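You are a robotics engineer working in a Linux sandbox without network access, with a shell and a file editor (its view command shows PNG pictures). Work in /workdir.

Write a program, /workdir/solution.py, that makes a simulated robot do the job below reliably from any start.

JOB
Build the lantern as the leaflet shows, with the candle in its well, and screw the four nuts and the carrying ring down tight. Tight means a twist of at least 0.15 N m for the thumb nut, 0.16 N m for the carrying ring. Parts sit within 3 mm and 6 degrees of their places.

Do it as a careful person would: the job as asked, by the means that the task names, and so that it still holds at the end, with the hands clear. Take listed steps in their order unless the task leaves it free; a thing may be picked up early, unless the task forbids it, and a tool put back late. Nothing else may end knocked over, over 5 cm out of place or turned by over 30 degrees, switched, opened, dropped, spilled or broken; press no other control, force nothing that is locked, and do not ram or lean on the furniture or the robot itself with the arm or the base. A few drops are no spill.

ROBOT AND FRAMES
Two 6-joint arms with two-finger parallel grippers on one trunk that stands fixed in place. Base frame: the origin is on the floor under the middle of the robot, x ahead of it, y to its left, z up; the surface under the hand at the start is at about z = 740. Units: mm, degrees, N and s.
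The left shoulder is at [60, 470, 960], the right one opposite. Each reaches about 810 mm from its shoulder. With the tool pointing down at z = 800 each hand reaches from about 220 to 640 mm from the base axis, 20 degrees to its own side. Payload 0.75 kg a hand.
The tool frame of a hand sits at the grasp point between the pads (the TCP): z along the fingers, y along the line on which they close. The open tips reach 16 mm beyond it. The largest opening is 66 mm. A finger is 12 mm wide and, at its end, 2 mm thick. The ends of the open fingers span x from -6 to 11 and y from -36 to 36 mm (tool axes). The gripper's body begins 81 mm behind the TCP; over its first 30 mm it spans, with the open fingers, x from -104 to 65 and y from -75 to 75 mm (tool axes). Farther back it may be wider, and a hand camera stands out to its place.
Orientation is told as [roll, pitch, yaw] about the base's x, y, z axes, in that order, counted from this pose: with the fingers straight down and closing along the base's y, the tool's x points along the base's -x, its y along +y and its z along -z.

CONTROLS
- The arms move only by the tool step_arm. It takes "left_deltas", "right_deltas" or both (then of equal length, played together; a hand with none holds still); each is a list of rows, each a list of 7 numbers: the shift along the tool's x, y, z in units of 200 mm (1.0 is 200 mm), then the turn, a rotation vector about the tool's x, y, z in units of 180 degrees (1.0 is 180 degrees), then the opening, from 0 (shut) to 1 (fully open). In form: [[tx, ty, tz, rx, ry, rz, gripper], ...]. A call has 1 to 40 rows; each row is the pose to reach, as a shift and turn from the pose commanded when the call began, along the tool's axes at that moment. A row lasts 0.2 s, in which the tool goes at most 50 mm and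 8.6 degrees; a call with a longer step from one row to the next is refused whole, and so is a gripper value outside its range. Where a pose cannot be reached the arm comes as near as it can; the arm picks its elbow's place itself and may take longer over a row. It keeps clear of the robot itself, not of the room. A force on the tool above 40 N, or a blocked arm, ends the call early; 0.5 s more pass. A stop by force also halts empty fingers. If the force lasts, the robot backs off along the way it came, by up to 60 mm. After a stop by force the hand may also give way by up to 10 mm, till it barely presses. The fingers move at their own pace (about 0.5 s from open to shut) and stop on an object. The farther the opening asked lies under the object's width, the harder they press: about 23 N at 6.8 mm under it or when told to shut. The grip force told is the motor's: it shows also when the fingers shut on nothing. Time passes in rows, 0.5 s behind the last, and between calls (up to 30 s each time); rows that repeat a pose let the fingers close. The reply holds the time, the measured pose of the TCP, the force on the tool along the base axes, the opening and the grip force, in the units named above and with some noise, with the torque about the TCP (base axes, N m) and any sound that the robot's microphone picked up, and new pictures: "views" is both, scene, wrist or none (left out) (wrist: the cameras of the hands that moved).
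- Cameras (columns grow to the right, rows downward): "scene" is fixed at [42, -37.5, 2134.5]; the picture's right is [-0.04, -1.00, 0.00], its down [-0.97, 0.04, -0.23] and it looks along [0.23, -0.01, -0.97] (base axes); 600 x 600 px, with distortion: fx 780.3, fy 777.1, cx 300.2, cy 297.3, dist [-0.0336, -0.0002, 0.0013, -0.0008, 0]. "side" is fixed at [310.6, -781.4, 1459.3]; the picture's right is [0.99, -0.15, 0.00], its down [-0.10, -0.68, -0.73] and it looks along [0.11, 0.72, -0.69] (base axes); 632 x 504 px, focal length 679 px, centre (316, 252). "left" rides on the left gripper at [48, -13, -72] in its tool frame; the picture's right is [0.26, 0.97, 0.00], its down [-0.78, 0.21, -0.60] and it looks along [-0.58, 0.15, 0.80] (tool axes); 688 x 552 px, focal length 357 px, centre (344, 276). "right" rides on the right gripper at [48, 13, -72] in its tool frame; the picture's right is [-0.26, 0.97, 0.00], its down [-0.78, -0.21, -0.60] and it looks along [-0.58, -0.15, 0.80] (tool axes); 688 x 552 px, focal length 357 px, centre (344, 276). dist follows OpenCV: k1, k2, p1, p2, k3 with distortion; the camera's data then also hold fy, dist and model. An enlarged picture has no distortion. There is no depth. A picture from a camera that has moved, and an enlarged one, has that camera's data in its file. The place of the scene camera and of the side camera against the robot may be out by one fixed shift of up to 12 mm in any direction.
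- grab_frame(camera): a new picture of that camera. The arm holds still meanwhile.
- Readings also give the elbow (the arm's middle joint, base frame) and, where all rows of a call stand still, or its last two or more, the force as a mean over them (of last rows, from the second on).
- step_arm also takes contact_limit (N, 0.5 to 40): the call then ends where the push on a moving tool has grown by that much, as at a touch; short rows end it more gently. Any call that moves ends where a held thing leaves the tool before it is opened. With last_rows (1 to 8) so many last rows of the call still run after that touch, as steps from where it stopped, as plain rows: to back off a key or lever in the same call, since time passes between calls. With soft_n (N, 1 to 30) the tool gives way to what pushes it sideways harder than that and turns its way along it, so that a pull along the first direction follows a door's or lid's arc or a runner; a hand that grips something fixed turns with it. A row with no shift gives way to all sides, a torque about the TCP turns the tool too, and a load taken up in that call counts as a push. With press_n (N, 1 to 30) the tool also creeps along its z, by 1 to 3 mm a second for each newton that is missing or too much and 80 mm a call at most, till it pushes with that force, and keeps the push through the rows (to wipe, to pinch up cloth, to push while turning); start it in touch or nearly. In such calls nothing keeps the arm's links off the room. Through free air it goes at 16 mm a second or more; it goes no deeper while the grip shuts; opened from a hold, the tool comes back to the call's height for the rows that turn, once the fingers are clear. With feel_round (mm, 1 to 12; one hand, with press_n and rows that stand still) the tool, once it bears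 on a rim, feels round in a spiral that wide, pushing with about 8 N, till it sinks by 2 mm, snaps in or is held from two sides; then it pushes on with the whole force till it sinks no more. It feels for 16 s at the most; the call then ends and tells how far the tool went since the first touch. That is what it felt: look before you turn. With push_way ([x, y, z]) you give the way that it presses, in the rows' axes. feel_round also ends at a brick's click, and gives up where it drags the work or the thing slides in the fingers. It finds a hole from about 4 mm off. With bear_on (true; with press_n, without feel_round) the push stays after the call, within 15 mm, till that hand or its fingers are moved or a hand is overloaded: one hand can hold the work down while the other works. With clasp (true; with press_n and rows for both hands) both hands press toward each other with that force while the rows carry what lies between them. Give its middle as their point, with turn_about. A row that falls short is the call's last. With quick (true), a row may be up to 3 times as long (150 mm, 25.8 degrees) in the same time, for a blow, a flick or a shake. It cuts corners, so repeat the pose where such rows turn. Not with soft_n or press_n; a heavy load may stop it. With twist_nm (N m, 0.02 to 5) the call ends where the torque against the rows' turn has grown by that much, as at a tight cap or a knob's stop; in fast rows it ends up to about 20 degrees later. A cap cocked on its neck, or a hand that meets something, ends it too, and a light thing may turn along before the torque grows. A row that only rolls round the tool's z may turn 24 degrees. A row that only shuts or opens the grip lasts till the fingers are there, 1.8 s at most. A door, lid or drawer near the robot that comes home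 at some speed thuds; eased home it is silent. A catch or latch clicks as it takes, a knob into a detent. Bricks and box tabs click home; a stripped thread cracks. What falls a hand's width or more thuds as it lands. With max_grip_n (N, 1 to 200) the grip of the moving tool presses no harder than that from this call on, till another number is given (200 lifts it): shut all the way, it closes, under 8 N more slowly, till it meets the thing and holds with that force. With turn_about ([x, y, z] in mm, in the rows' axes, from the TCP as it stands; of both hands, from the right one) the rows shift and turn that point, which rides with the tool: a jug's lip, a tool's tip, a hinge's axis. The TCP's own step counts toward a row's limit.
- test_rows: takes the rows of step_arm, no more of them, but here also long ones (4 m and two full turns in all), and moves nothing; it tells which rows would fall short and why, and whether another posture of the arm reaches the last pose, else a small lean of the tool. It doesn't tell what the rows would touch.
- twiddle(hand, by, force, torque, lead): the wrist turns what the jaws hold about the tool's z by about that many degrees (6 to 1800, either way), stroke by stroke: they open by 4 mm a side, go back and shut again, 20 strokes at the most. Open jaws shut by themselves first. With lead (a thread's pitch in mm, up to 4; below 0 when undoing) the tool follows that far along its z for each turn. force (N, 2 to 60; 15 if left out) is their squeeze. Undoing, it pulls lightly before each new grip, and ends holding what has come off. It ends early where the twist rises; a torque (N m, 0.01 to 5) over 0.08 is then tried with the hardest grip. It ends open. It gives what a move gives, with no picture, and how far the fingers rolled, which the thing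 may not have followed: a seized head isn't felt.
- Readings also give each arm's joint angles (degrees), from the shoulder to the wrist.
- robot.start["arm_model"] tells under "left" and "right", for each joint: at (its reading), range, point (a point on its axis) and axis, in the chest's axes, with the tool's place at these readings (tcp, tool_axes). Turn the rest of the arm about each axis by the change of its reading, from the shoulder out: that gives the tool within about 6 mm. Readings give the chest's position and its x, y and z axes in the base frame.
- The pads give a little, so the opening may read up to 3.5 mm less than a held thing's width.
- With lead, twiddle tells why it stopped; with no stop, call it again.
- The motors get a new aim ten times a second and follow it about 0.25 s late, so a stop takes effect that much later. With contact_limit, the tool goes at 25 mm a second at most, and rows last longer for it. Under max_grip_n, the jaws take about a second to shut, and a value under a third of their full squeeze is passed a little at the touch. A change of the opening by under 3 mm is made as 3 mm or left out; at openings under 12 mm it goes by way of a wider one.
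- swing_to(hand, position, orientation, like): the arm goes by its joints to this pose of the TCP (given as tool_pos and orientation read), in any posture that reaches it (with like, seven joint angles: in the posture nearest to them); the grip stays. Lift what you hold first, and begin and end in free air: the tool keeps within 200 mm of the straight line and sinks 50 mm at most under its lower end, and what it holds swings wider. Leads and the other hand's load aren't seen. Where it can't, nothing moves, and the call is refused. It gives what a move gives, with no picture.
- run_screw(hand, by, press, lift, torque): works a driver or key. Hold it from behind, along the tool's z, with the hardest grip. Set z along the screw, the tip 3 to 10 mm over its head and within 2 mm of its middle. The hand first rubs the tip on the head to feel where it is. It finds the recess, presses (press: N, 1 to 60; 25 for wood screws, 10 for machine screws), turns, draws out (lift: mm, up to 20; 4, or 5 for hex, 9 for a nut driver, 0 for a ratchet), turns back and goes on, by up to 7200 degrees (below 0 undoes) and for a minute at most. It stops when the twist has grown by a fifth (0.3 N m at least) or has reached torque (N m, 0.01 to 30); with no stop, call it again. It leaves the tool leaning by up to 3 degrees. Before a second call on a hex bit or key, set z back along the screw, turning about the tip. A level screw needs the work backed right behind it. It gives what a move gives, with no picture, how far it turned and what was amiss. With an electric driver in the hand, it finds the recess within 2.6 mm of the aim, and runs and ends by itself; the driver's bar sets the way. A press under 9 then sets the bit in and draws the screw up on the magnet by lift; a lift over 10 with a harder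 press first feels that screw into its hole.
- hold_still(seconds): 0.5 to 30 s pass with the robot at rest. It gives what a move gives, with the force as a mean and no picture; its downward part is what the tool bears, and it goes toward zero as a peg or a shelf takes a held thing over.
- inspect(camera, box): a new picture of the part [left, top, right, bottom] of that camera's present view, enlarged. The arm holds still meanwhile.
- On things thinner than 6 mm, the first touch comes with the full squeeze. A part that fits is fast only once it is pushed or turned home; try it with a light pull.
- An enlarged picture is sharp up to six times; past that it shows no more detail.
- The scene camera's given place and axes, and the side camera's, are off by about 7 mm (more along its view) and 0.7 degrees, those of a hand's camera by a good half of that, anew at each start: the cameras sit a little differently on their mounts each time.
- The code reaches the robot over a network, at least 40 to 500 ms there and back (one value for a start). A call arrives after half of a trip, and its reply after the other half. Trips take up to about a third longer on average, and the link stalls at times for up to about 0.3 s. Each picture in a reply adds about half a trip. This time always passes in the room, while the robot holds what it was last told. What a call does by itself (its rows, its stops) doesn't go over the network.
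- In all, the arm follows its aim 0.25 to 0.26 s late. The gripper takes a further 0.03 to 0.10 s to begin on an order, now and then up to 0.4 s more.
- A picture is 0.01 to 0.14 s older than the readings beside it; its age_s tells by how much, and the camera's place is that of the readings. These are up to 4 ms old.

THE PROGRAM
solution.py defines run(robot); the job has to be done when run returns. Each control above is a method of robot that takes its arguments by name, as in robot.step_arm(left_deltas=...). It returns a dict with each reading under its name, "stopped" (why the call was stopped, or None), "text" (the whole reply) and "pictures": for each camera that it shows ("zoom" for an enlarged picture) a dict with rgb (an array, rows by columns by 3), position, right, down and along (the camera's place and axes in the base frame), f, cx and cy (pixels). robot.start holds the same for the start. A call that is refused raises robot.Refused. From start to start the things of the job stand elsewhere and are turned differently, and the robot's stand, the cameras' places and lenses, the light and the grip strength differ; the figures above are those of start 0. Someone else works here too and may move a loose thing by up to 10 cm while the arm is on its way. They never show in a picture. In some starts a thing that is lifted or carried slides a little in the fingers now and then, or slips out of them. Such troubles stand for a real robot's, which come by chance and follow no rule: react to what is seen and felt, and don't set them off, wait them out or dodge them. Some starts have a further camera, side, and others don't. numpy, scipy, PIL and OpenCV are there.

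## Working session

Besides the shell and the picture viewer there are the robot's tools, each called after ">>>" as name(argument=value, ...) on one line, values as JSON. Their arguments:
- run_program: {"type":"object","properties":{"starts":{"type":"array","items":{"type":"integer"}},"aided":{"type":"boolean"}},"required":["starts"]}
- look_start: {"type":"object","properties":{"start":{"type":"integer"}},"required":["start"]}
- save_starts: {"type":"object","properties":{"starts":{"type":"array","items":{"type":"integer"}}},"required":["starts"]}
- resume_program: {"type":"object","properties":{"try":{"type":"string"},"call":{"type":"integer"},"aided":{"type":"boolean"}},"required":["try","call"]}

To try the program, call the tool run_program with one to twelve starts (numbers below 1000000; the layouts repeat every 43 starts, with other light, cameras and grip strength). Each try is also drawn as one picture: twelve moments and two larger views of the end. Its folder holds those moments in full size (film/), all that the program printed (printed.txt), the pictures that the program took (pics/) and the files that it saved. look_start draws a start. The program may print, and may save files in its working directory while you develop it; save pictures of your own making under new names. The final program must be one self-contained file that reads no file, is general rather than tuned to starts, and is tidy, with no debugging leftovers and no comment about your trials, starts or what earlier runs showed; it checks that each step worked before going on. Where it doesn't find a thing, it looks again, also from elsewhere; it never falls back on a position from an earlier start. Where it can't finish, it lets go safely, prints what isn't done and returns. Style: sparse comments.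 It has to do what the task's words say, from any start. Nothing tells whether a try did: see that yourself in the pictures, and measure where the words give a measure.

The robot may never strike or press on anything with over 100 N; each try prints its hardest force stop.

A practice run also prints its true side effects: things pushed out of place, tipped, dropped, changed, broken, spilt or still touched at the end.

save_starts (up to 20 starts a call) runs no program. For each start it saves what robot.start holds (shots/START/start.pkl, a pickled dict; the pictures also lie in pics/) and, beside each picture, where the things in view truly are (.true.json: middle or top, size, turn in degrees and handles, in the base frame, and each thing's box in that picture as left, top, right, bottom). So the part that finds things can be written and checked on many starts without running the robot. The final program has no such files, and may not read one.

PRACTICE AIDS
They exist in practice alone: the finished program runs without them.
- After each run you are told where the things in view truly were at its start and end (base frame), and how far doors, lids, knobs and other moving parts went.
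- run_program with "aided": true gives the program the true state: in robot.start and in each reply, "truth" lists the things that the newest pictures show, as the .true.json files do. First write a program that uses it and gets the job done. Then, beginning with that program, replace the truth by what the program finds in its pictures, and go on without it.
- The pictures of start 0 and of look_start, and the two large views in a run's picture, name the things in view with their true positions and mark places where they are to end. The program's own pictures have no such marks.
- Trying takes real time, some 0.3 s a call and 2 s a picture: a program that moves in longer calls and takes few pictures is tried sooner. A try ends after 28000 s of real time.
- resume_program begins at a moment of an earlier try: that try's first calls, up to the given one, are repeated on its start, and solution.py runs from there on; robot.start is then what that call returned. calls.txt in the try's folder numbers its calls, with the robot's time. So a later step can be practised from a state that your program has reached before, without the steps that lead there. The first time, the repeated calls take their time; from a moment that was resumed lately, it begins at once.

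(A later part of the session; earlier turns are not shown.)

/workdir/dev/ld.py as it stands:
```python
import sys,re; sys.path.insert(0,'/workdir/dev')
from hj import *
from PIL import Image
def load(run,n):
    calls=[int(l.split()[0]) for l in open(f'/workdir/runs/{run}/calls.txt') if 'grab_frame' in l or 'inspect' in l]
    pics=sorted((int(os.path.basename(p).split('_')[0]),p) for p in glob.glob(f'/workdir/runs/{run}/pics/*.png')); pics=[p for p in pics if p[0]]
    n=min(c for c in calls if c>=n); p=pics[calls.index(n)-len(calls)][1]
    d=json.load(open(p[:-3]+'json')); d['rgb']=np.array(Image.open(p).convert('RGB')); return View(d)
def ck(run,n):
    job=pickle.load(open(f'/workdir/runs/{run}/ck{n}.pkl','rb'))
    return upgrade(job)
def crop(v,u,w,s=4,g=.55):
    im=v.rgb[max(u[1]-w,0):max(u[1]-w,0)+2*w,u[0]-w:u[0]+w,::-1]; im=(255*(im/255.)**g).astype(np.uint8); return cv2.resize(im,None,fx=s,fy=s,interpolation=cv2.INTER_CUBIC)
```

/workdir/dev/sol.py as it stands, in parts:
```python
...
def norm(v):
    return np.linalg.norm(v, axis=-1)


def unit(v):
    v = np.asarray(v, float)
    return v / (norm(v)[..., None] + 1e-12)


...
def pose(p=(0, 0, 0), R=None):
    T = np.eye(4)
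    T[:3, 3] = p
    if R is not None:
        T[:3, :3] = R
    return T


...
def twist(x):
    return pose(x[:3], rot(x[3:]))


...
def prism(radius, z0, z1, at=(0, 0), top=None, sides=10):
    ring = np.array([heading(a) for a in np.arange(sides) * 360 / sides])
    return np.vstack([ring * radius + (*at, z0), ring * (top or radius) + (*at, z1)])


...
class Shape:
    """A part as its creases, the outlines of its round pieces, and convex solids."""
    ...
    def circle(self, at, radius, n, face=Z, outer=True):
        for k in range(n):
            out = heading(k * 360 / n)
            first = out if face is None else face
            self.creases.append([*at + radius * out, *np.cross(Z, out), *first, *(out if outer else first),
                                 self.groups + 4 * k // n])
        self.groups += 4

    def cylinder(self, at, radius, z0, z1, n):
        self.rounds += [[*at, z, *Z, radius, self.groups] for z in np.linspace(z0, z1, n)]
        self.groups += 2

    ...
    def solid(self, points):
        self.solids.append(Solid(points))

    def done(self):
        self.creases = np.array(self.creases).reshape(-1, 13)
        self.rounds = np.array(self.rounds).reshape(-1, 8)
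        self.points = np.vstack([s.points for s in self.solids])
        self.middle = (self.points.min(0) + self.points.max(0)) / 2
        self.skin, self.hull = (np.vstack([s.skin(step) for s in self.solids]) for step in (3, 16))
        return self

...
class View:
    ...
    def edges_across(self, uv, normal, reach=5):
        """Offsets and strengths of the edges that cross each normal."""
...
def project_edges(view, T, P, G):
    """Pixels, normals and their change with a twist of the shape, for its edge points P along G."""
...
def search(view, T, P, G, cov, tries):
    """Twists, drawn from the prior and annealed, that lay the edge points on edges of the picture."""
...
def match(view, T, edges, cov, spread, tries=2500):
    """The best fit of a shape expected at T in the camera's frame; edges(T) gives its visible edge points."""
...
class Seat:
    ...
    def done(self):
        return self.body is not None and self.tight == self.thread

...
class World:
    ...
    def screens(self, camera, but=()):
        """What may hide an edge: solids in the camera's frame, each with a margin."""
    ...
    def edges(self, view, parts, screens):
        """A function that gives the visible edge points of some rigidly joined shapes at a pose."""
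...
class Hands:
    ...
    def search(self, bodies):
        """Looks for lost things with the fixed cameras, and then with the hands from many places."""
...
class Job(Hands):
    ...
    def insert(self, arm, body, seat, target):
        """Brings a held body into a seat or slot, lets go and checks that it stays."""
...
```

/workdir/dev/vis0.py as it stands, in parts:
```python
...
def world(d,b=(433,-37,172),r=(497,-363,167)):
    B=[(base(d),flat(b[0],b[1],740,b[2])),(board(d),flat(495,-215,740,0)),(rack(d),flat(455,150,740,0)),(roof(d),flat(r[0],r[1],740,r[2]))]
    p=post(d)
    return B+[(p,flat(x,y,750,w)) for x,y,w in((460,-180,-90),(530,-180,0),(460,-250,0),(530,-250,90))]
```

View /workdir/view/a.png

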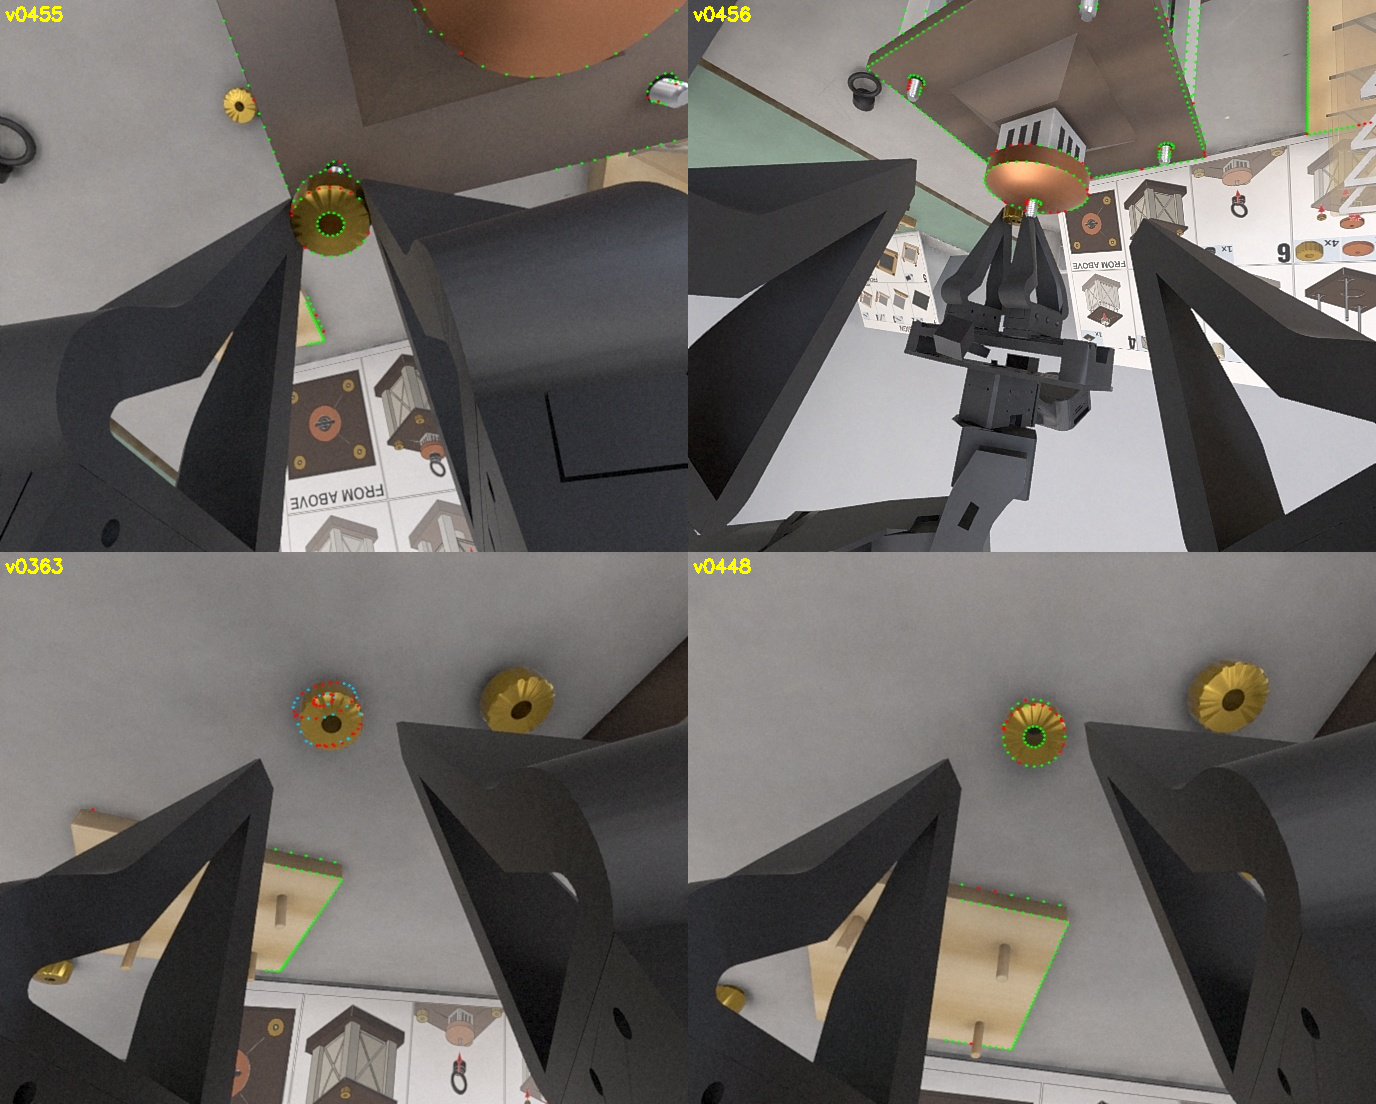

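```bash
cd /workdir; for s in 1 12 21 36; do echo == $s; dev/lg 033_start$s | grep -A0 "LOOK . v[0-9]* .*nut:.*miss" | awk '{print $3, $4, $6, $7, $10}' | awk '{printf "%s; ", $0}' | cut -c1-1800; echo; done; echo; W=190 dev/lg 033_start12 625 770 | grep -v "> search\|> stand_by\|> recover\|> free_hands\|> enter" | head -50
```

```text
== 1
r v455 nut:0.76/45 | true; l v456 nut:0.00/0! | true;     ; r v459 nut:0.80/45 | true; l v460 nut:0.00/0! | true; r v464 nut:0.76/55 | true; l v465 nut:0.00/0! | true;     ; r v477 nut:0.89/36 | true; l v478 nut:0.16/32! | true;     ; r v481 nut:0.82/38 | true; l v482 nut:0.32/34! | true; r v486 nut:0.85/40 | true; l v487 nut:0.39/64! | true;     ; r v553 nut:0.81/42 | true; l v554 nut:0.81/37(s23) | true;     ; r v558 nut:0.83/42 | true; l v559 nut:0.31/39! | true; r v563 nut:0.88/40 | true; l v564 nut:0.39/62! | true;     ; r v576 nut:0.78/49 | true; l v577 nut:0.67/9! | true;     ; r v582 nut:0.72/47 | true; l v583 nut:0.89/9! | true; r v585 nut:0.77/47 | true; l v586 nut:0.80/10! | true; r v588 nut:0.71/49 | true; l v589 nut:0.70/10! | true; r v594 nut:0.76/49 | true; l v595 nut:0.70/10! | true; r v599 nut:0.78/55 | true; l v600 nut:0.81/64 | true; 

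== 12
r v420 nut:0.94/33 | true; l v421 nut:0.32/37! | true;     ; r v425 nut:0.94/33 | true; l v426 nut:0.25/36! | true; r v430 nut:0.97/40 | true; l v431 nut:0.23/62! | true;     ; r v542 nut:0.84/44 | true; l v543 nut:0.00/0! | true;     ; r v547 nut:0.82/44 | true; l v548 nut:0.00/0! | true; r v550 nut:0.84/44 | true; l v551 nut:0.00/0! | true; r v555 nut:0.66/44 | true; l v556 nut:0.00/0! | true; r v560 nut:0.76/54 | true; l v561 nut:0.70/64 | true;     ; r v573 nut:0.79/34 | true; l v574 nut:0.63/30 | true;     ; r v579 nut:0.79/34 | true; l v580 nut:0.27/33! | true; r v584 nut:0.85/40 | true; l v585 nut:0.33/64! | true;     ; r v602 nut:0.76/42 | true; l v603 nut:0.31/32! | true;     ; r v608 nut:0.76/42 | true; l v609 nut:0.32/31! | true; r v611 nut:0.78/41 | true; l v612 nut:0.34/32! | true; r v616 nut:0.79/42 | true; l v617 nut:0.41/32! | true; r v621 nut:0.80/40 | true; l v622 nut:0.30/64! | true; 

== 21
r v416 nut:0.73/44 | true; l v417 nut:0.75/28 | true;     ; r v421 nut:0.79/43 | true; l v422 nut:0.88/17 | true; r v426 nut:0.76/55 | true; l v427 nut:0.81/32 | true;     ; r v486 nut:0.91/46 | true; l v487 nut:0.25/16! | true;     ; r v491 nut:0.84/45 | true; l v492 nut:0.12/16! | true; r v494 nut:0.89/46 | true; l v495 nut:0.21/14! | true; r v497 nut:0.85/47 | true; l v498 nut:0.44/16! | true; r v502 nut:0.87/46 | true; l v503 nut:0.25/16! | true; r v505 nut:0.87/47 | true; l v506 nut:0.25/16! | true; r v510 nut:0.85/46 | true; l v511 nut:0.33/12! | true; r v513 nut:0.85/47 | true; l v514 nut:0.38/16! | true; r v519 nut:0.91/45 | true; l v520 nut:0.07/14! | true; r v522 nut:0.87/47 | true; l v523 nut:0.36/14! | true; r v528 nut:0.86/43 | true; l v529 nut:0.33/12! | true; r v531 nut:0.88/42 | true; l v532 nut:0.31/13! | true; r v537 nut:0.88/41 | true; l v538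 nut:0.80/20 | true; r v542 nut:0.80/55 | true; l v543 nut:0.71/65 | true;     ; l v616 nut:0.80/45 | true; r v617 nut:0.38/8! | true;     ; l v620 nut:0.88/41 | true; r v621 nut:0.00/0! | true; l v625 nut:0.85/55 | true; r v626 nut:0.81/16 | true;     ; r v720 nut:0.82/34 | true; l v721 nut:0.70/30(s17) | true;     ; r v726 nut:0.81/36 | true; l v727 nut:0.75/28(s19) | true; r v731 nut:0.80/44 | true; l v732 nut:0.77/61(s25) | true; 

== 36
l v403 nut:0.22/54! | true;     ; r v784 nut:0.83/46 | true; l v785 nut:0.50/10! | true;     ; r v789 nut:0.83/46 | true; l v790 nut:0.33/9! | true; r v792 nut:0.83/46 | true; l v793 nut:0.44/9! | true; r v797 nut:0.83/46 | true; l v798 nut:0.22/9! | true; r v800 nut:0.87/46 | true; l v801 nut:0.33/9! | true; r v805 nut:0.76/55 | true; l v806 nut:0.83/64 | true;     ; r v890 nut:0.79/42 | true; l v891 nut:0.00/0! | true;     ; r v895 nut:0.81/42 | true; l v896 nut:0.00/0! | true; r v898 nut:0.81/42 | true; l v899 nut:0.00/0! | true; r v904 nut:0.81/42 | true; l v905 nut:0.00/0! | true; r v907 nut:0.81/42 | true; l v908 nut:0.00/0! | true; r v912 nut:0.86/42 | true; l v913 nut:0.00/0! | true; r v917 nut:0.73/55 | true; l v918 nut:0.73/33 | true; 


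630 CHAOS drop ring [ 305. -152.  954.] lean 59.327142845093285
631 ! heard: thud
633 TROUBLE the ring is not in the fingers
637 > install ring
637 DISCOVER ring False [184,187,762] ring:0.48/99! ring:0.56/84! ring:0.45/87!
637 DISCOVER ring False [180,316,762] ring:0.38/100! ring:0.32/113! ring:0.33/113!
652 LOOK r v653 base+:0.88/17
652 DISCOVER ring False [172,-139,748]
655 LOOK r v656 base+:0.63/90 rack:0.52/23!
655 DISCOVER ring True [270,-132,748] ring:0.72/92
655 > ferry ring
655 TROUBLE the ring cannot be brought to its place
658 > install ring
658 DISCOVER ring False [185,-164,762] ring:0.42/84! ring:0.49/101! ring:0.40/109!
658 DISCOVER ring False [180,339,762] ring:0.27/111! ring:0.28/117! ring:0.40/99!
673 LOOK r v674 base+:0.75/32
673 DISCOVER ring False [172,-79,748]
676 LOOK r v677 base+:0.89/100
676 DISCOVER ring True [261,-119,748] ring:0.67/27
676 > ferry ring
676 TROUBLE the ring cannot be brought to its place
679 > install ring
679 DISCOVER ring False [184,6,762] ring:0.36/103! ring:0.52/84! ring:0.34/103!
679 DISCOVER ring False [180,319,762] ring:0.29/119! ring:0.31/103! ring:0.30/107!
694 LOOK r v695 base+:0.89/35
694 DISCOVER ring False [185,26,762] ring:0.34/94!
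697 LOOK r v698 base+:0.86/95
697 DISCOVER ring True [379,-55,762] ring:0.68/84
697 > ferry ring
697 TROUBLE the ring cannot be brought to its place
700 > install ring
700 DISCOVER ring False [184,190,762] ring:0.51/99! ring:0.35/109! ring:0.44/88!
700 DISCOVER ring False [180,316,762] ring:0.31/120! ring:0.32/107! ring:0.31/110!
715 LOOK r v716 base+:0.76/263
715 DISCOVER ring True [359,-109,762] ring:0.62/34
715 > ferry ring
715 TROUBLE the ring cannot be brought to its place
718 > install ring
718 DISCOVER ring False [184,-157,762] ring:0.45/97! ring:0.53/83! ring:0.29/109!
718 DISCOVER ring False [180,271,762] ring:0.31/120! ring:0.42/89! ring:0.26/122!
733 LOOK r v734 base+:0.84/90
733 DISCOVER ring False [491,-100,762] ring:0.57/84! ring:0.54/113! ring:0.67/12!
736 LOOK r v737 base+:0.64/14!
736 DISCOVER ring False [172,-96,748]
739 LOOK r v740 base+:0.78/269(s15)
739 DISCOVER ring False [355,-108,762] ring:0.56/87! ring:0.44/86! ring:0.33/15!
742 LOOK r v743 base+:0.68/117 rack:0.33/27!
742 DISCOVER ring False [235,-126,762] ring:0.56/101! ring:0.46/97! ring:0.42/106!
746 LOOK l v747 base+:0.88/224
746 DISCOVER ring True [313,10,748] ring:0.44/117! ring:0.64/22
```

```bash
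cd /workdir; W=170 dev/lg 033_start21 430 875 | grep -v "> search\|> stand_by\|> recover\|> free_hands\|> enter\|miss \[" | head -130
```

```text
435 CHAOS drop nut [502. -29. 914.] lean 1.1509454779734152
436 ! heard: thud
438 TROUBLE the nut is not in the fingers
442 > install nut
442 DISCOVER nut False [503,-28,746] nut:0.35/62! nut:0.39/75! nut:0.45/77!
442 DISCOVER nut True [501,-26,750] nut:0.56/77! nut:0.56/77! nut:0.66/77
442 > ferry nut nut 
442 PLAN nut right cost 7.0 tilt 16/19 camz -0.20 w20.5 spot [0,-1,7] to [404,-154,750]
459 LOOK r v460 nut:0.38/61! | at [501.1,-26.5,749.7] y19 true [502,-31,746] z740.0 y-69 t0
459 DISCOVER nut False [495,-39,750] nut:0.51/57! nut:0.38/39!
459 TROUBLE the nut is not where it was
461 > install nut
461 DISCOVER nut False [503,-27,746] nut:0.36/72! nut:0.42/77! nut:0.44/77!
461 DISCOVER nut True [501,-27,750] nut:0.53/62! nut:0.58/77! nut:0.64/77
461 > ferry nut nut 
461 PLAN nut right cost 5.4 tilt 23/29 camz 0.41 w20.5 spot [0,-1,7] to [404,-154,750]
475 LOOK r v476 nut:0.37/38! | at [501.1,-26.6,749.6] y19 true [502,-31,746] z740.0 y-69 t0
475 DISCOVER nut True [503,-30,746] nut:0.80/49
475 TROUBLE the nut is not where it was
475 > install nut
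475 PLAN nut right cost 2.4 tilt 12/12 camz -0.21 w20.5 spot [0,0,7] to [377,-34,893]
477 LOOK r v478 nut:0.86/56 | at [502.5,-28.8,746.5] y0 true [502,-31,746] z740.0 y-69 t0
541 CHECKPOINT 543 t843.3 nut
541 > install nut
541 > ferry nut
541 PLAN nut left cost 7.4 tilt 31/31 camz -0.52 w20.5 spot [0,0,7] to [419,320,740]
545 LOOK l v546 nut:0.73/26 | at [622.3,87.4,746.5] y0 true [622,87,746] z740.0 y105 t0
550 TROUBLE the nut was not grasped
554 > install nut
554 > ferry nut
554 PLAN nut left cost 9.5 tilt 39/39 camz 0.63 w20.5 spot [0,0,7] to [419,320,740]
558 LOOK l v559 nut:0.67/49 | at [622.3,87.6,746.5] y0 true [622,87,746] z740.0 y105 t0
563 > set_down left nut 
565 LOOK l v566 nut:0.90/41 | at [420,318.8,771.7] y-149 true [421,318,773] z767.0 y-41 t1
571 LOOK l v572 nut:0.78/51 | at [420.3,319.1,746.4] y-150 true [421,318,746] z740.0 y-41 t0
571 CHECKPOINT 572 t908.5 nut
571 > install nut
571 PLAN nut left cost 0.0 tilt 0/0 camz -0.00 w20.5 spot [0,0,7] to [381,63,893]
573 LOOK l v574 nut:0.87/55 | at [420.4,319,746.4] y-150 true [421,318,746] z740.0 y-41 t0
579 CHAOS drop nut [422. 189. 939.] lean 0.6303121848626169
580 ! heard: thud,thud | stops so far: 1,the hardest at 46 N
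582 TROUBLE the nut is not in the fingers
586 > install nut
586 DISCOVER nut False [481,95,746] nut:0.43/76! nut:0.29/77! nut:0.39/77!
586 DISCOVER nut False [472,106,750] nut:0.50/62! nut:0.51/77! nut:0.45/75!
601 LOOK r v602 base+:0.93/177
601 DISCOVER nut False [288,-77,750] nut:0.46/39!
605 LOOK l v606 base+:0.82/281
605 DISCOVER nut True [482,92,746] nut:0.93/56
605 PLAN nut left cost 2.9 tilt 0/0 camz -0.00 w20.5 spot [0,0,7] to [281,68,893]
608 LOOK l v609 nut:0.78/55 | at [480.5,92.7,746.5] y-0 true [481,92,746] z740.0 y179 t0
624 CHECKPOINT 626 t985.5 nut
624 > install nut
624 > ferry nut
624 PLAN nut left cost 8.9 tilt 31/31 camz 0.52 w20.5 spot [-0,0,7] to [419,320,740]
628 LOOK l v629 nut:0.25/40! | at [622.9,86.6,746.5] y0 true [377,-36,899] z893.0 y-68 t0
628 DISCOVER nut False [623,87,746]
628 TROUBLE the nut is not where it was
631 > install nut
631 DISCOVER nut False [292,-107,750] nut:0.44/77! nut:0.44/77!
631 DISCOVER nut False [623,87,746]
640 LOOK r v641 
640 DISCOVER nut False [623,87,746]
643 LOOK r v644 base+:0.92/177
643 DISCOVER nut False [288,-77,750] nut:0.44/39!
647 LOOK l v648 
647 DISCOVER nut False [623,87,746]
650 LOOK l v651 base+:0.83/307
650 DISCOVER nut False [623,87,746]
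653 LOOK l v654 
653 DISCOVER nut False [623,87,746]
656 LOOK l v657 base+:0.96/203
656 DISCOVER nut False [623,87,746]
660 LOOK r v661 
660 DISCOVER nut False [623,87,746]
663 LOOK r v664 
663 DISCOVER nut False [623,87,746]
666 LOOK r v667 
666 DISCOVER nut False [623,87,746]
669 LOOK r v670 
669 DISCOVER nut False [623,87,746]
672 LOOK r v673 base+:0.94/34
672 DISCOVER nut True [296,-87,749] nut:0.73/55
672 > ferry nut nut 
672 PLAN nut right cost 6.8 tilt 28/33 camz -0.54 w20.5 spot [-0,-1,7] to [322,-195,741]
675 LOOK r v676 base+:0.94/65 nut:0.30/63! | at [295.6,-86.9,749.5] y-8 true [296,-87,746] z740.0 y133 t0
675 DISCOVER nut False [305,-79,750] nut:0.38/45!
675 TROUBLE the nut is not where it was
677 > install nut
677 DISCOVER nut False [292,-104,750] nut:0.32/72! nut:0.47/77!
677 DISCOVER nut False [296,-87,749]
686 LOOK r v687 
686 DISCOVER nut False [296,-87,749]
689 LOOK r v690 base+:1.00/15
689 DISCOVER nut True [295,-87,750] nut:0.56/72! nut:0.75/52
689 > ferry nut nut 
689 PLAN nut right cost 5.6 tilt 29/33 camz -0.54 w20.5 spot [-0,-1,7] to [322,-195,741]
692 LOOK r v693 base+:0.99/67 nut:0.25/63! | at [295.2,-86.9,749.6] y6 true [296,-87,746] z740.0 y133 t0
692 DISCOVER nut False [305,-79,750] nut:0.32/38!
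692 TROUBLE the nut is not where it was
694 > install nut
694 DISCOVER nut False [295,-85,746] nut:0.47/76! nut:0.42/77!
694 DISCOVER nut False [295,-87,750]
703 LOOK r v704 
703 DISCOVER nut False [295,-87,750]
706 LOOK r v707 
706 DISCOVER nut False [298,-92,750] nut:0.40/67!
709 LOOK r v710 base+:0.85/766
709 DISCOVER nut True [296,-87,746] nut:0.98/57
709 PLAN nut right cost 5.9 tilt 31/31 camz 0.51 w20.5 spot [-0,0,7] to [381,64,893]
712 LOOK r v713 base+:0.96/67 nut:0.90/40 | at [295.1,-87.5,746.4] y0 true [296,-87,746] z740.0 y133 t0
730 CHECKPOINT 732 t1142.0 nut
730 > install ring
730 > ferry ring
730 PLAN ring right cost 11.3 tilt 38/39 camz -0.63 w6 spot [-11,3,38] to [492,-383,754]
734 LOOK r v735 ring:0.82/99 | at [712.7,-223.5,748.5] y65 
741 > set_down right ring 
742 LOOK r v743 ring:0.72/46 | at [504.2,-365.9,779.6] y168 
748 LOOK r v749 ring:0.85/102 | at [498.7,-364.1,749.4] y127 
748 CHECKPOINT 749 t1174.7 ring
748 > install ring
748 PLAN ring right cost 12.2 tilt 36/65 camz 0.91 w24 spot [2,-4,4] to [329,17,943]
751 LOOK r v752 ring:0.86/81 | at [497.8,-363.8,749.3] y125 
757 CHAOS drop ring [ 438. -180.  943.] lean 57.498920137791146
760 TROUBLE the ring is not in the fingers
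764 > install ring
764 DISCOVER ring False [715,-122,762] ring:0.26/38! ring:0.34/94! ring:0.37/75!
764 DISCOVER ring False [212,151,748] ring:0.17/128! ring:0.13/105! ring:0.21/107!
779 LOOK r v780 base+:0.88/178
779 DISCOVER ring False [428,-152,748]
```

```bash
cd /workdir; cat > /tmp/cr.py <<'EOF'
import sys; sys.path.insert(0,'/workdir/dev')
from ld import *
# crops of raw picture and overlay round the reddest/greenest spot given by hand
def pair(run,n,u,w=45,s=5):
    v=load(run,n); o=cv2.imread(f'/workdir/runs/{run}/v{n:04d}.jpg')
    a=crop(v,u,w,s,.6); b=cv2.resize(o[max(u[1]-w,0):max(u[1]-w,0)+2*w,u[0]-w:u[0]+w],None,fx=s,fy=s,interpolation=cv2.INTER_CUBIC)
    return np.vstack([a,b])
if __name__=='__main__':
    ims=[pair(*eval(x)) for x in sys.argv[1:]]
    cv2.imwrite('/workdir/view/a.png',np.hstack(ims))
EOF
dev/mv 033_start1 2 1 478 487 554 600
```

```text
(no output)
```

View /workdir/view/a.png

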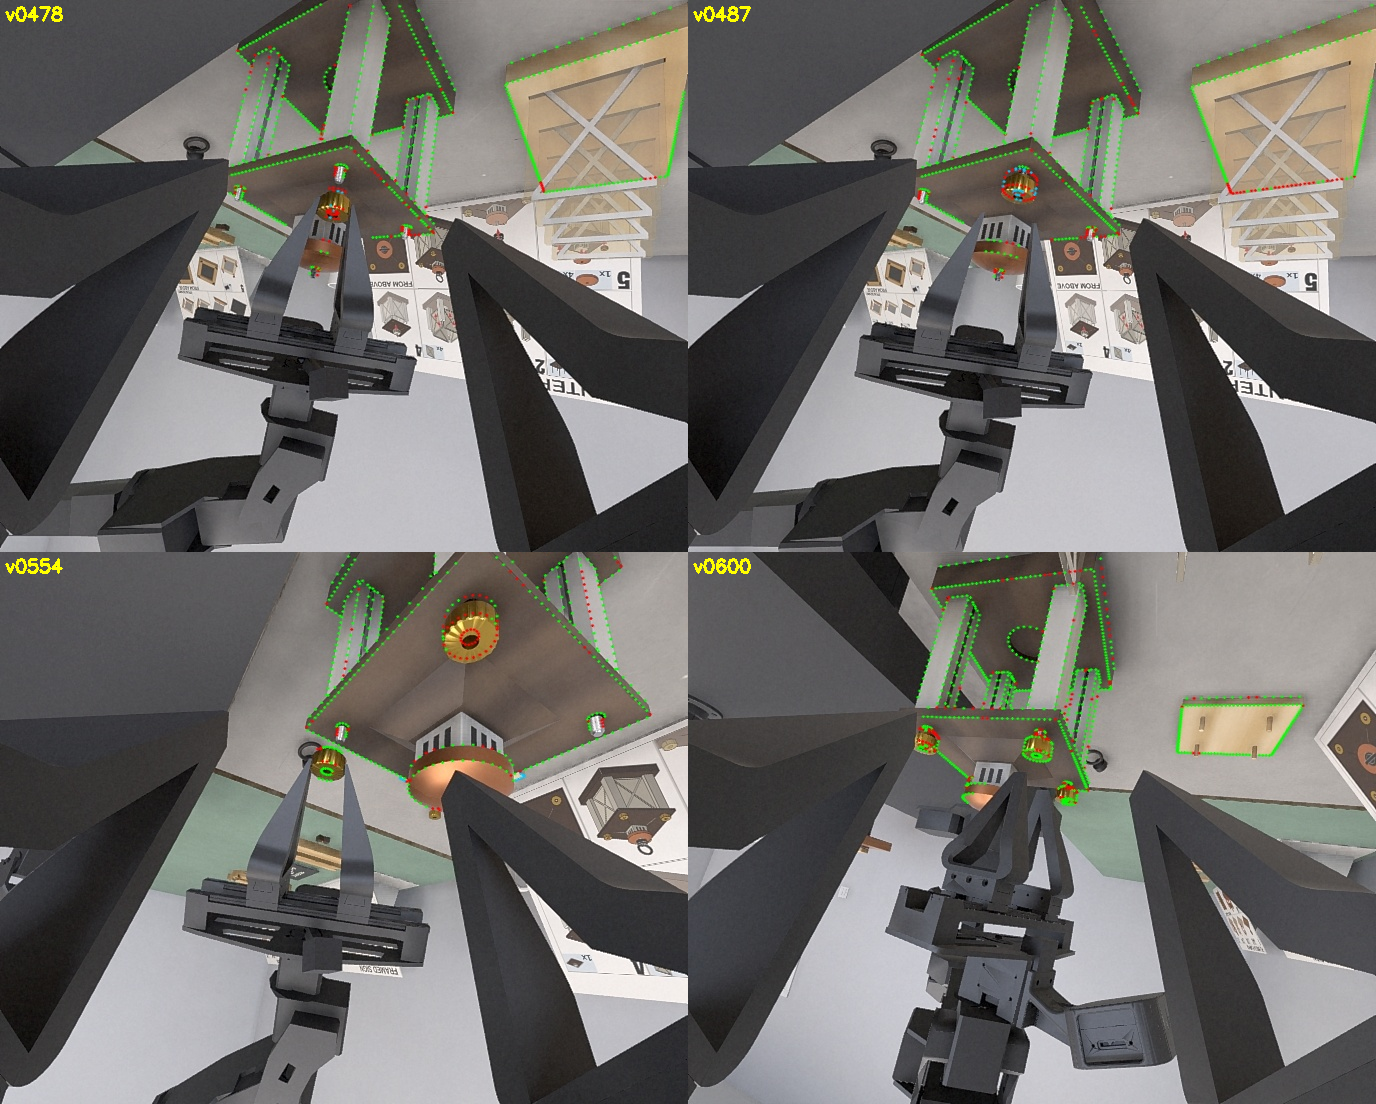

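```bash
cd /workdir; python3 /tmp/cr.py "'033_start1',554,(470,78),45,5" "'033_start1',487,(332,185),28,8" "'033_start1',455,(330,215),56,4" 2>&1 | tail -3; python3 - <<'EOF'
import sys; sys.path.insert(0,'/tmp')
from cr import *
ims=[pair('033_start1',554,(470,78),45,5),pair('033_start1',487,(332,185),25,9),pair('033_start1',455,(330,215),45,5)]
cv2.imwrite('/workdir/view/a.png',np.hstack(ims))
EOF
```

```text
    return _nx.concatenate(arrs, 1, dtype=dtype, casting=casting)
           ~~~~~~~~~~~~~~~^^^^^^^^^^^^^^^^^^^^^^^^^^^^^^^^^^^^^^^
ValueError: all the input array dimensions except for the concatenation axis must match exactly, but along dimension 0, the array at index 0 has size 900 and the array at index 1 has size 896
```

View /workdir/view/a.png

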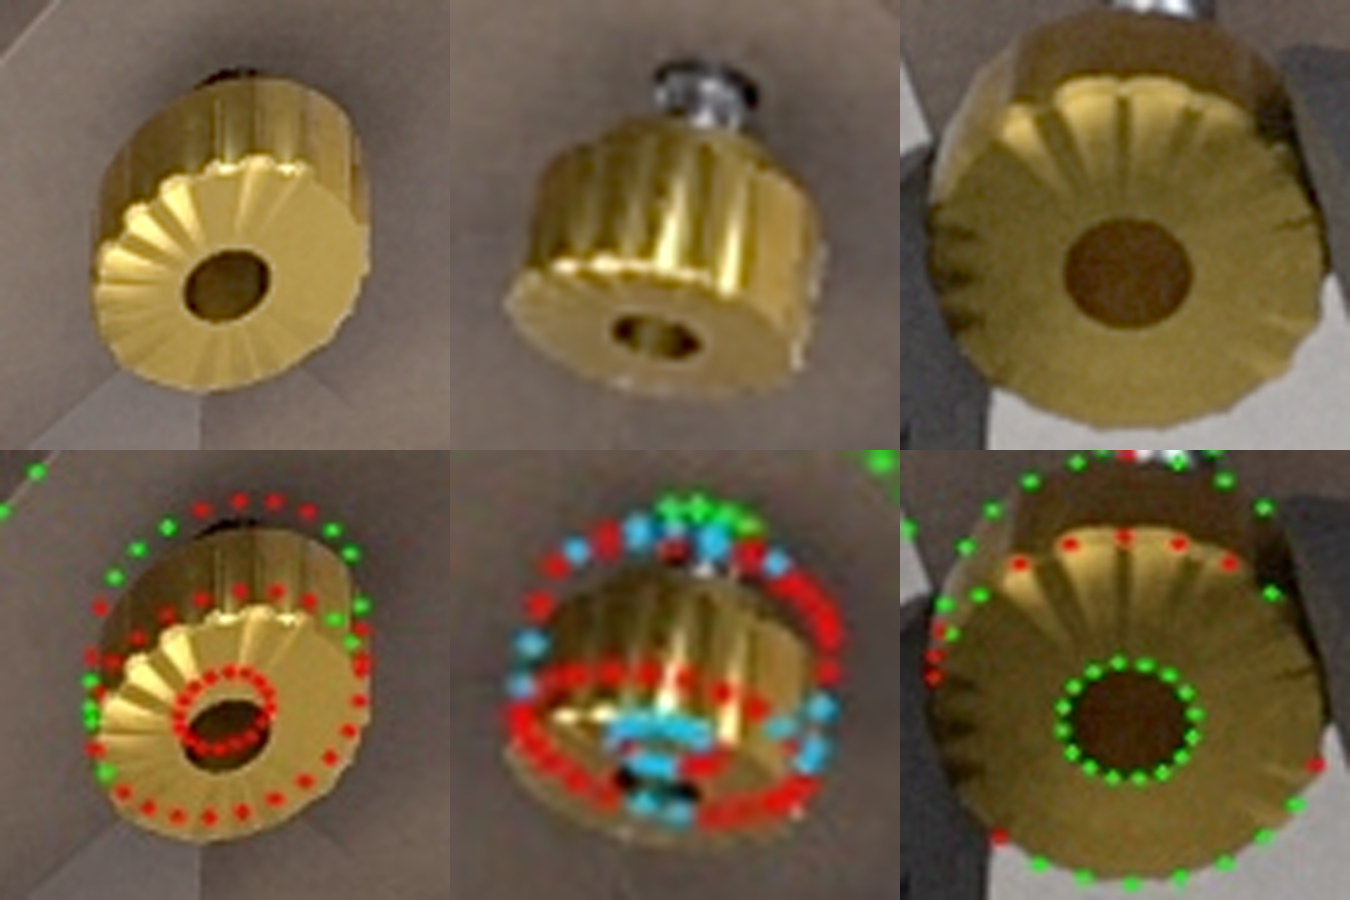

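```bash
cd /workdir; cat > /tmp/zb.py <<'EOF'
import re,glob,sys,numpy as np
for f in sorted(glob.glob('runs/03[123]_*/log.txt')):
    o=[];cur=None
    for l in open(f):
        m=re.search(r'PLAN nut (\w)\w+ cost \S+ tilt (\d+)/(\d+) camz (\S+) w\S+ spot \[(.*?)\]',l)
        if m: cur=[f"{m[1]}{m[2]}/{m[3]} cz{float(m[4]):.1f}",[]]; o.append(cur)
        if '> screw' in l: cur=None
        m=re.search(r'LOOK (\w) v(\d+) .*nut:(\S+) \| miss \[(.*?)\] true .* z([\d.]+) y',l)
        if m and cur and m[1]==cur[0][0]:
            z=float(m[4].split(',')[2])+887-float(m[5])
            if abs(z)<8: cur[1].append(z)
    print(f.split('/')[1],' | '.join(f"{a} {b[0]:+.1f} {b[-2] if len(b)>1 else 0:+.1f} {b[-1]:+.1f}" for a,b in o if b))
EOF
python3 /tmp/zb.py
```

```text
031_start11 r12/12 cz0.2 -0.2 -0.5 +1.0 | r0/0 cz-0.0 -1.4 -1.7 -2.3 | r31/31 cz0.5 -1.9 -2.3 -2.5 | r12/12 cz-0.2 -0.6 -0.4 -0.5
031_start13 r12/12 cz0.2 +0.4 +1.4 +0.9 | r0/0 cz0.0 +0.3 -0.7 -0.1 | r0/0 cz-0.0 -1.0 -1.6 -1.2 | r12/12 cz-0.2 -0.9 -1.1 -1.2
031_start17 r0/0 cz-0.0 -0.8 -1.3 -1.9 | r0/0 cz-0.0 -0.5 -1.5 -2.0 | r0/0 cz0.0 -1.6 -1.3 -0.6 | r39/39 cz0.6 -1.0 -0.6 -2.5
031_start22 r0/0 cz-0.0 -1.7 -1.7 -1.4 | r0/0 cz0.0 -0.5 -0.8 -1.4 | r0/0 cz-0.0 -0.1 +0.0 +0.6 | r0/0 cz-0.0 -1.5 -1.7 -1.6
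031_start23 r0/0 cz0.0 -0.6 -1.0 -0.9 | r0/0 cz-0.0 -1.1 -0.9 -0.9 | r1/0 cz-0.0 +1.1 +0.0 +1.1 | r0/0 cz-0.0 -0.8 -1.1 -1.5 | r12/12 cz0.2 -1.0 -1.4 -0.7
031_start38 r0/0 cz0.0 -0.6 -0.2 -0.7 | r0/0 cz0.0 +0.3 -0.7 -0.9 | r0/0 cz0.0 -1.0 -0.6 -0.2 | l12/12 cz0.2 -1.5 -1.2 -0.5 | r0/0 cz0.0 +3.3 +0.0 +3.3 | r0/0 cz0.0 +3.8 +0.0 +3.8 | r0/0 cz0.0 +3.9 +0.0 +3.9 | r0/0 cz0.0 +4.0 +0.0 +4.0 | r0/0 cz0.0 +4.0 +0.0 +4.0 | r0/0 cz0.0 +4.0 +0.0 +4.0 | r0/0 cz0.0 +4.0 +0.0 +4.0 | r0/0 cz0.0 +4.0 +0.0 +4.0 | r0/0 cz0.0 +4.0 +0.0 +4.0
031_start41 r0/0 cz0.0 -0.4 -0.6 -0.2 | r0/0 cz0.0 -0.9 -1.4 -1.0 | r0/0 cz0.0 -1.0 -1.4 -2.4 | r12/12 cz-0.2 +0.0 -0.7 -1.0
031_start7 
032_start12 r0/0 cz-0.0 -0.5 -1.6 -2.0 | r31/31 cz0.5 -1.6 -2.4 -2.5 | r31/31 cz0.5 -1.9 -2.9 -3.5 | l31/31 cz0.5 -1.5 -1.7 -2.2
032_start14 l0/0 cz-0.0 -1.4 -1.2 -2.2 | l0/0 cz0.0 -1.1 -1.2 -1.6 | l12/12 cz0.2 -1.3 -1.4 -1.6 | l22/22 cz0.4 -2.4 -2.4 -3.3
032_start28 
032_start30 r0/0 cz0.0 -1.1 -1.3 -1.2 | l0/0 cz0.0 -1.6 -1.7 -1.7 | r0/0 cz0.0 -0.3 -1.2 -1.8 | r31/31 cz0.5 -2.0 -2.0 -2.9
032_start36 r0/0 cz0.0 -1.4 -1.0 +0.5 | r0/0 cz0.0 -0.5 -1.1 -1.1 | r12/12 cz-0.2 -0.8 -1.2 -0.8 | l12/12 cz-0.2 -1.2 -0.9 -1.3
032_start38 r0/0 cz0.0 -0.7 -1.0 -1.6 | l0/0 cz0.0 -0.4 -0.6 +0.0 | r22/22 cz0.4 -1.6 -2.4 -2.8 | r0/0 cz0.0 -2.4 -2.4 -2.7
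032_start40 r22/22 cz0.4 -2.1 -2.6 -2.9 | r0/0 cz0.0 -0.8 -0.4 +0.7 | r0/0 cz-0.0 -1.2 -1.5 -1.7 | r0/0 cz-0.0 -0.6 -0.5 -1.3
032_start7 r39/39 cz0.6 -2.5 -1.6 -4.6 | l12/22 cz0.4 -4.7 -2.6 -2.7 | r12/12 cz-0.2 -0.2 -0.8 -2.0 | r12/12 cz-0.2 -1.5 -2.1 -2.9 | l0/0 cz-0.0 -0.7 -1.7 -1.8
033_start1 r4/0 cz0.0 -0.2 -1.0 -0.7 | r23/22 cz0.4 -0.3 -3.0 -3.1 | r31/31 cz0.5 -2.1 -2.2 -3.1 | r2/0 cz0.0 -1.0 -0.8 -0.1
033_start12 r31/31 cz0.5 -2.3 -2.7 -3.0 | r12/12 cz0.2 -0.4 -0.5 -0.9 | r33/31 cz0.5 -2.0 -2.2 -2.5 | r22/22 cz0.4 -1.4 -2.7 -2.3
033_start21 r0/0 cz-0.0 +0.4 -0.8 -1.5 | r12/12 cz-0.2 -1.0 -0.6 +0.0 | l0/0 cz-0.0 -0.3 -0.3 -0.7 | r31/31 cz0.5 -1.6 -1.9 -2.5
033_start36 r0/0 cz-0.0 -1.1 -1.3 -0.7 | r0/0 cz0.0 -0.1 -0.1 -0.1
```

```bash
cd /workdir; cat > /tmp/nc.py <<'EOF'
import sys; sys.path.insert(0,'/workdir/dev')
from ld import *
cases=[]
for f in sorted(glob.glob('runs/03[123]_*/log.txt')):
    run=f.split('/')[1]; last=[]; ins=False
    for l in open(f):
        if '> install nut' in l: ins=True; last=[]
        if '> screw' in l: ins=False
        m=re.search(r'LOOK (\w) v(\d+) .*nut:(\S+) \| miss \[(.*?)\] true .* z([\d.]+) y',l)
        if m and ins: last.append((m[1],int(m[2]),float(m[5])))
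        m=re.search(r'CHECKPOINT (\d+)',l)
        if m and ins and last and last[-1][2]==893:
            for h,n,z in last[-2:]:
                if n>=int(m[1])-1: cases.append((run,int(m[1]),h,n))
            last=[]
data=[]
for run,c,h,n in cases:
    job=ck(run,c); arm=[a for a in job.arms if a.hand[0]==h][0]; v=load(run,n)
    nut=min([b for b in job.world.parts['nut'] if b.seat and not b.seat.tight],key=lambda b:norm(b.p-arm.tool.p))
    data.append((run,n,v.rgb,v.f,v.c,inv(arm.camera.T)@nut.seat.T@pose(6*Z),[x for x in job.world.screens(arm.camera,[nut])][-8:] if 0 else None))
pickle.dump(data,open('/tmp/nuts.pkl','wb')); print(len(data))
EOF
python3 /tmp/nc.py; cat > /tmp/nc2.py <<'EOF'
import sys; sys.path.insert(0,'/workdir/dev')
from ld import *
data=pickle.load(open('/tmp/nuts.pkl','rb'))
w=World()
def view(rgb,f,c): return View(dict(rgb=rgb,right=X,down=Y,along=Z,position=(0,0,0),f=f[0],fy=f[1],cx=c[0]+.5,cy=c[1]+.5))
def shape(rt=10.1,rb=10.2,rh=3.4,rc=10.3,zr=3):
    s = Shape()
    s.circle(13 * Z, rt, 24); s.circle(zr * Z, rb, 24, face=-Z); s.circle(13 * Z, rh, 16, outer=False)
    s.circle(0 * Z, 7, 16, face=-Z); s.circle(0 * Z, 3.35, 16, face=-Z, outer=False)
    s.cylinder((0, 0), rc, 5, 11, 3); s.cylinder((0, 0), 7, 0.8, 2, 2)
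    s.solid(prism(10.1, zr, 13)); s.solid(prism(6.9, 0, zr))
    return s.done()
V=[(view(*d[2:5]),d[5]) for d in data]
if __name__=='__main__':
  res={k:[] for k in('top','bot','hole','cyl')}
  sh=shape()
  for v,T in V:
    if norm(T[:3,3])>190: continue
    e=w.edges(v,[(sh,np.eye(4))],[]); cov=np.diag([2,2,.01,.3,.3,.01])**2
    f=match(v,T,e,cov,cov); T=T@twist(f.x); P,G,g=e(T)
    uv,nrm,J=project_edges(v,T,P,G); off,st=v.edges_across(uv,nrm)
    k=(st*np.exp(-.5*(off/2)**2)).argmax(1); o=off[np.arange(len(P)),k]; s=st[np.arange(len(P)),k]
    rad=np.einsum('ni,nij,nj->n',nrm,J[:,:,:3],unit(P*(1,1,0)))
    r=norm(P[:,:2])
    for name,m in (('top',(P[:,2]==13)&(r>9)),('bot',(P[:,2]==3)),('hole',(P[:,2]==13)&(r<9)),('cyl',(P[:,2]>4)&(P[:,2]<12))):
        m=m&(s>.35)&(abs(o)<2.5)&(abs(rad)>1.2)
        if m.sum()>3: res[name].append(np.mean(o[m]/rad[m]))
  for k,x in res.items(): print(k,len(x),np.round(np.median(x),2),np.round(np.std(x),2))
EOF
python3 /tmp/nc2.py
```

```text
82
top 72 -0.05 0.09
bot 57 -0.07 0.1
hole 72 -0.09 0.02
cyl 59 -0.07 0.17
```

```bash
cd /workdir; cat > /tmp/nc3.py <<'EOF'
import sys; sys.path.insert(0,'/tmp')
from nc2 import *
for par in ((10.1,10.2,3.4,10.3),(10.05,10.13,3.31,10.22),(10.05,10.15,3.3,10.25),(10.0,10.1,3.3,10.2)):
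    sh=shape(*par); o=[]
    for v,T in V:
        if norm(T[:3,3])>190: continue
        e=w.edges(v,[(sh,np.eye(4))],[]); cov=np.diag([3,3,3,.5,.5,.01])**2
        f=match(v,T,e,cov,cov); o.append((f.x[2],f.share,np.degrees(np.arccos(abs(unit(T[:3,3])@T[:3,2])))))
    o=np.array(o); lo=o[:,2]<18
    print(par,'steep',lo.sum(),o[lo,:2].mean(0),o[lo,0].std().round(2),'oblique',o[~lo,:2].mean(0),o[~lo,0].std().round(2),'max',abs(o[:,0]).max().round(1))
EOF
python3 /tmp/nc3.py
```

```text
(10.1, 10.2, 3.4, 10.3) steep 21 [-2.08  0.85] 1.38 oblique [-1.07  0.8 ] 0.8 max 3.5
(10.05, 10.13, 3.31, 10.22) steep 21 [-1.15  0.86] 1.44 oblique [-0.31  0.79] 0.82 max 2.8
(10.05, 10.15, 3.3, 10.25) steep 21 [-1.11  0.85] 1.35 oblique [-0.33  0.8 ] 0.81 max 2.9
(10.0, 10.1, 3.3, 10.2) steep 21 [-0.64  0.85] 1.36 oblique [0.03 0.79] 0.8 max 2.6
```

```bash
cd /workdir; ls runs/033_start12/pics | grep scene | grep png | tail -3; ls runs/033_start21/pics | grep scene | grep png | tail -3; W=170 dev/lg 033_start21 760 875 | grep -v "> search\|> stand_by\|> recover\|> free_hands\|> enter\|miss \[\|LOOK" | head -40; python3 - <<'EOF'
import cv2,glob,numpy as np
ims=[]
for r in('033_start12','033_start21'):
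    p=sorted(glob.glob(f'/workdir/runs/{r}/pics/*_scene.png'),key=lambda p:int(p.split('/')[-1].split('_')[0]))[-1]
    im=cv2.imread(p)[200:500,60:460]; ims.append(cv2.resize((255*(im/255.)**.7).astype(np.uint8),None,fx=2,fy=2,interpolation=cv2.INTER_CUBIC))
cv2.imwrite('/workdir/view/a.png',np.hstack(ims))
EOF
```

```text
770_scene.png
799_scene.png
801_scene.png
879_scene.png
905_scene.png
907_scene.png
760 TROUBLE the ring is not in the fingers
764 > install ring
764 DISCOVER ring False [715,-122,762] ring:0.26/38! ring:0.34/94! ring:0.37/75!
764 DISCOVER ring False [212,151,748] ring:0.17/128! ring:0.13/105! ring:0.21/107!
779 DISCOVER ring False [428,-152,748]
782 DISCOVER ring False [798,-339,748]
786 DISCOVER ring False [185,106,762] ring:0.41/83! ring:0.19/130! ring:0.53/111!
789 DISCOVER ring True [306,95,762] ring:0.73/44
789 > ferry ring
789 TROUBLE the ring cannot be brought to its place
792 > install ring
792 DISCOVER ring False [710,486,762] ring:0.00/0! ring:0.33/119! ring:0.29/117!
792 DISCOVER ring False [210,388,748] ring:0.15/127! ring:0.22/129! ring:0.30/102!
807 DISCOVER ring False [152,-217,872]
810 DISCOVER ring False [515,-7,748]
814 DISCOVER ring False [172,101,748] ring:0.40/85!
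817 DISCOVER ring True [310,94,762] ring:0.61/57
817 > ferry ring
817 TROUBLE the ring cannot be brought to its place
820 > install ring
820 DISCOVER ring False [705,476,762] ring:0.39/62! ring:0.22/41! ring:0.23/124!
820 DISCOVER ring False [210,73,748] ring:0.15/127! ring:0.23/124! ring:0.11/106!
835 DISCOVER ring False [635,-199,748]
838 DISCOVER ring False [638,108,748]
842 DISCOVER ring False [170,101,748] ring:0.41/79! ring:0.48/75!
845 DISCOVER ring True [300,95,762] ring:0.57/81! ring:0.62/32
845 > ferry ring
845 TROUBLE the ring cannot be brought to its place
848 > install ring
848 DISCOVER ring False [775,-77,762] ring:0.31/114! ring:0.24/110! ring:0.29/42!
848 DISCOVER ring False [212,233,748] ring:0.27/75! ring:0.16/129! ring:0.21/107!
863 DISCOVER ring False [705,-214,748]
866 DISCOVER ring False [798,-339,748]
870 DISCOVER ring True [160,25,748] ring:0.49/74! ring:0.32/79! ring:0.67/18
870 > ferry ring
870 TROUBLE the ring cannot be brought to its place
870 CAL left [ 0.07  0.14 -0.42 -0.55  1.4   0.16] wrist [ 0.37 -0.28 -1.16 -0.01 -0.08 -0.01] cam [-0.25 -1.47 -0.69  0.3  -0.19  0.36]
870 CAL right [ 0.39  0.04 -0.03 -1.01 -0.34 -2.71] wrist [ 1.43 -0.05 -0.34  0.08 -0.03 -0.05] cam [ 0.26  0.92 13.83 -0.01 -0.31  0.72]
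870 CPU 255.565315476
```

View /workdir/view/a.png

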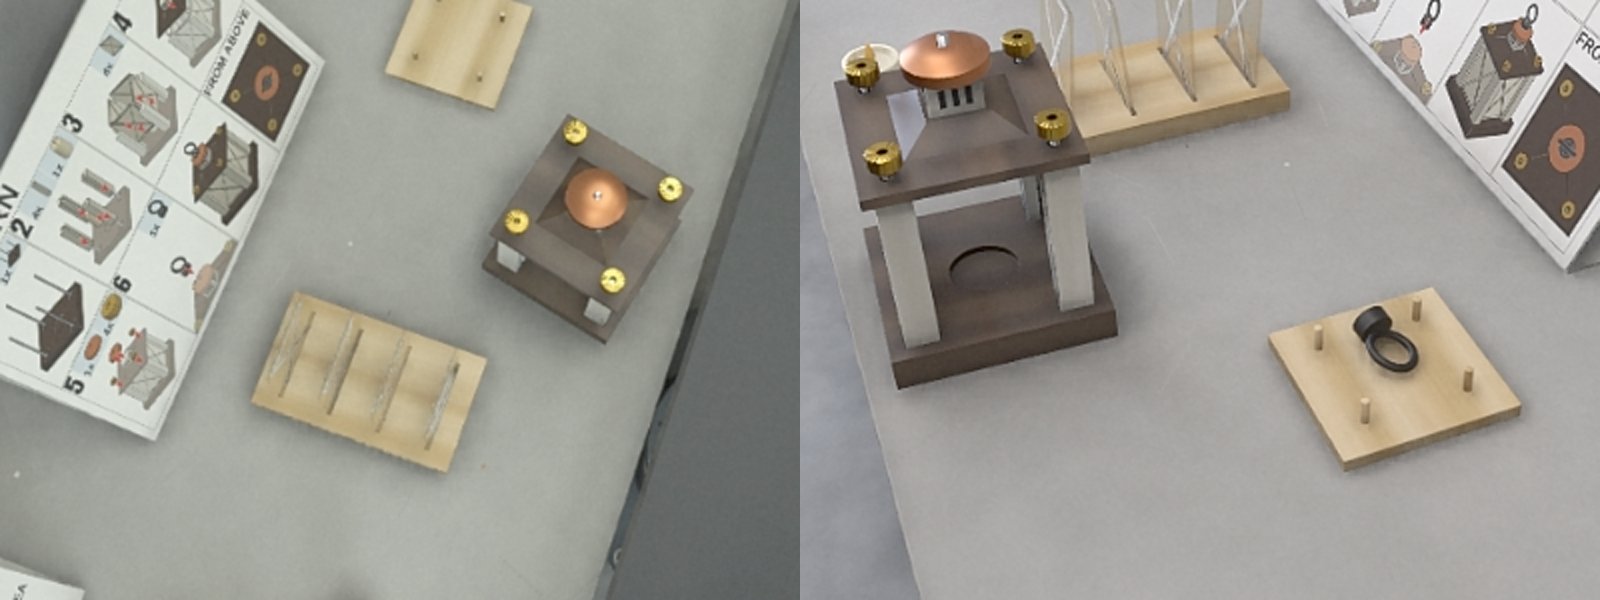

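```bash
cd /workdir; python3 - <<'EOF'
import cv2,glob,numpy as np
ims=[]
for r,c in(('033_start12','scene'),('033_start12','side')):
    ps=sorted(glob.glob(f'/workdir/runs/{r}/pics/*_{c}.png'),key=lambda p:int(p.split('/')[-1].split('_')[0]))
    im=cv2.imread(ps[-1]); print(ps[-1],im.shape); ims.append(cv2.resize((255*(im/255.)**.7).astype(np.uint8),(int(im.shape[1]*760/im.shape[0]),760),interpolation=cv2.INTER_CUBIC))
cv2.imwrite('/workdir/view/a.png',np.hstack(ims))
EOF
```

```text
/workdir/runs/033_start12/pics/801_scene.png (600, 600, 3)
/workdir/runs/033_start12/pics/807_side.png (504, 632, 3)
```

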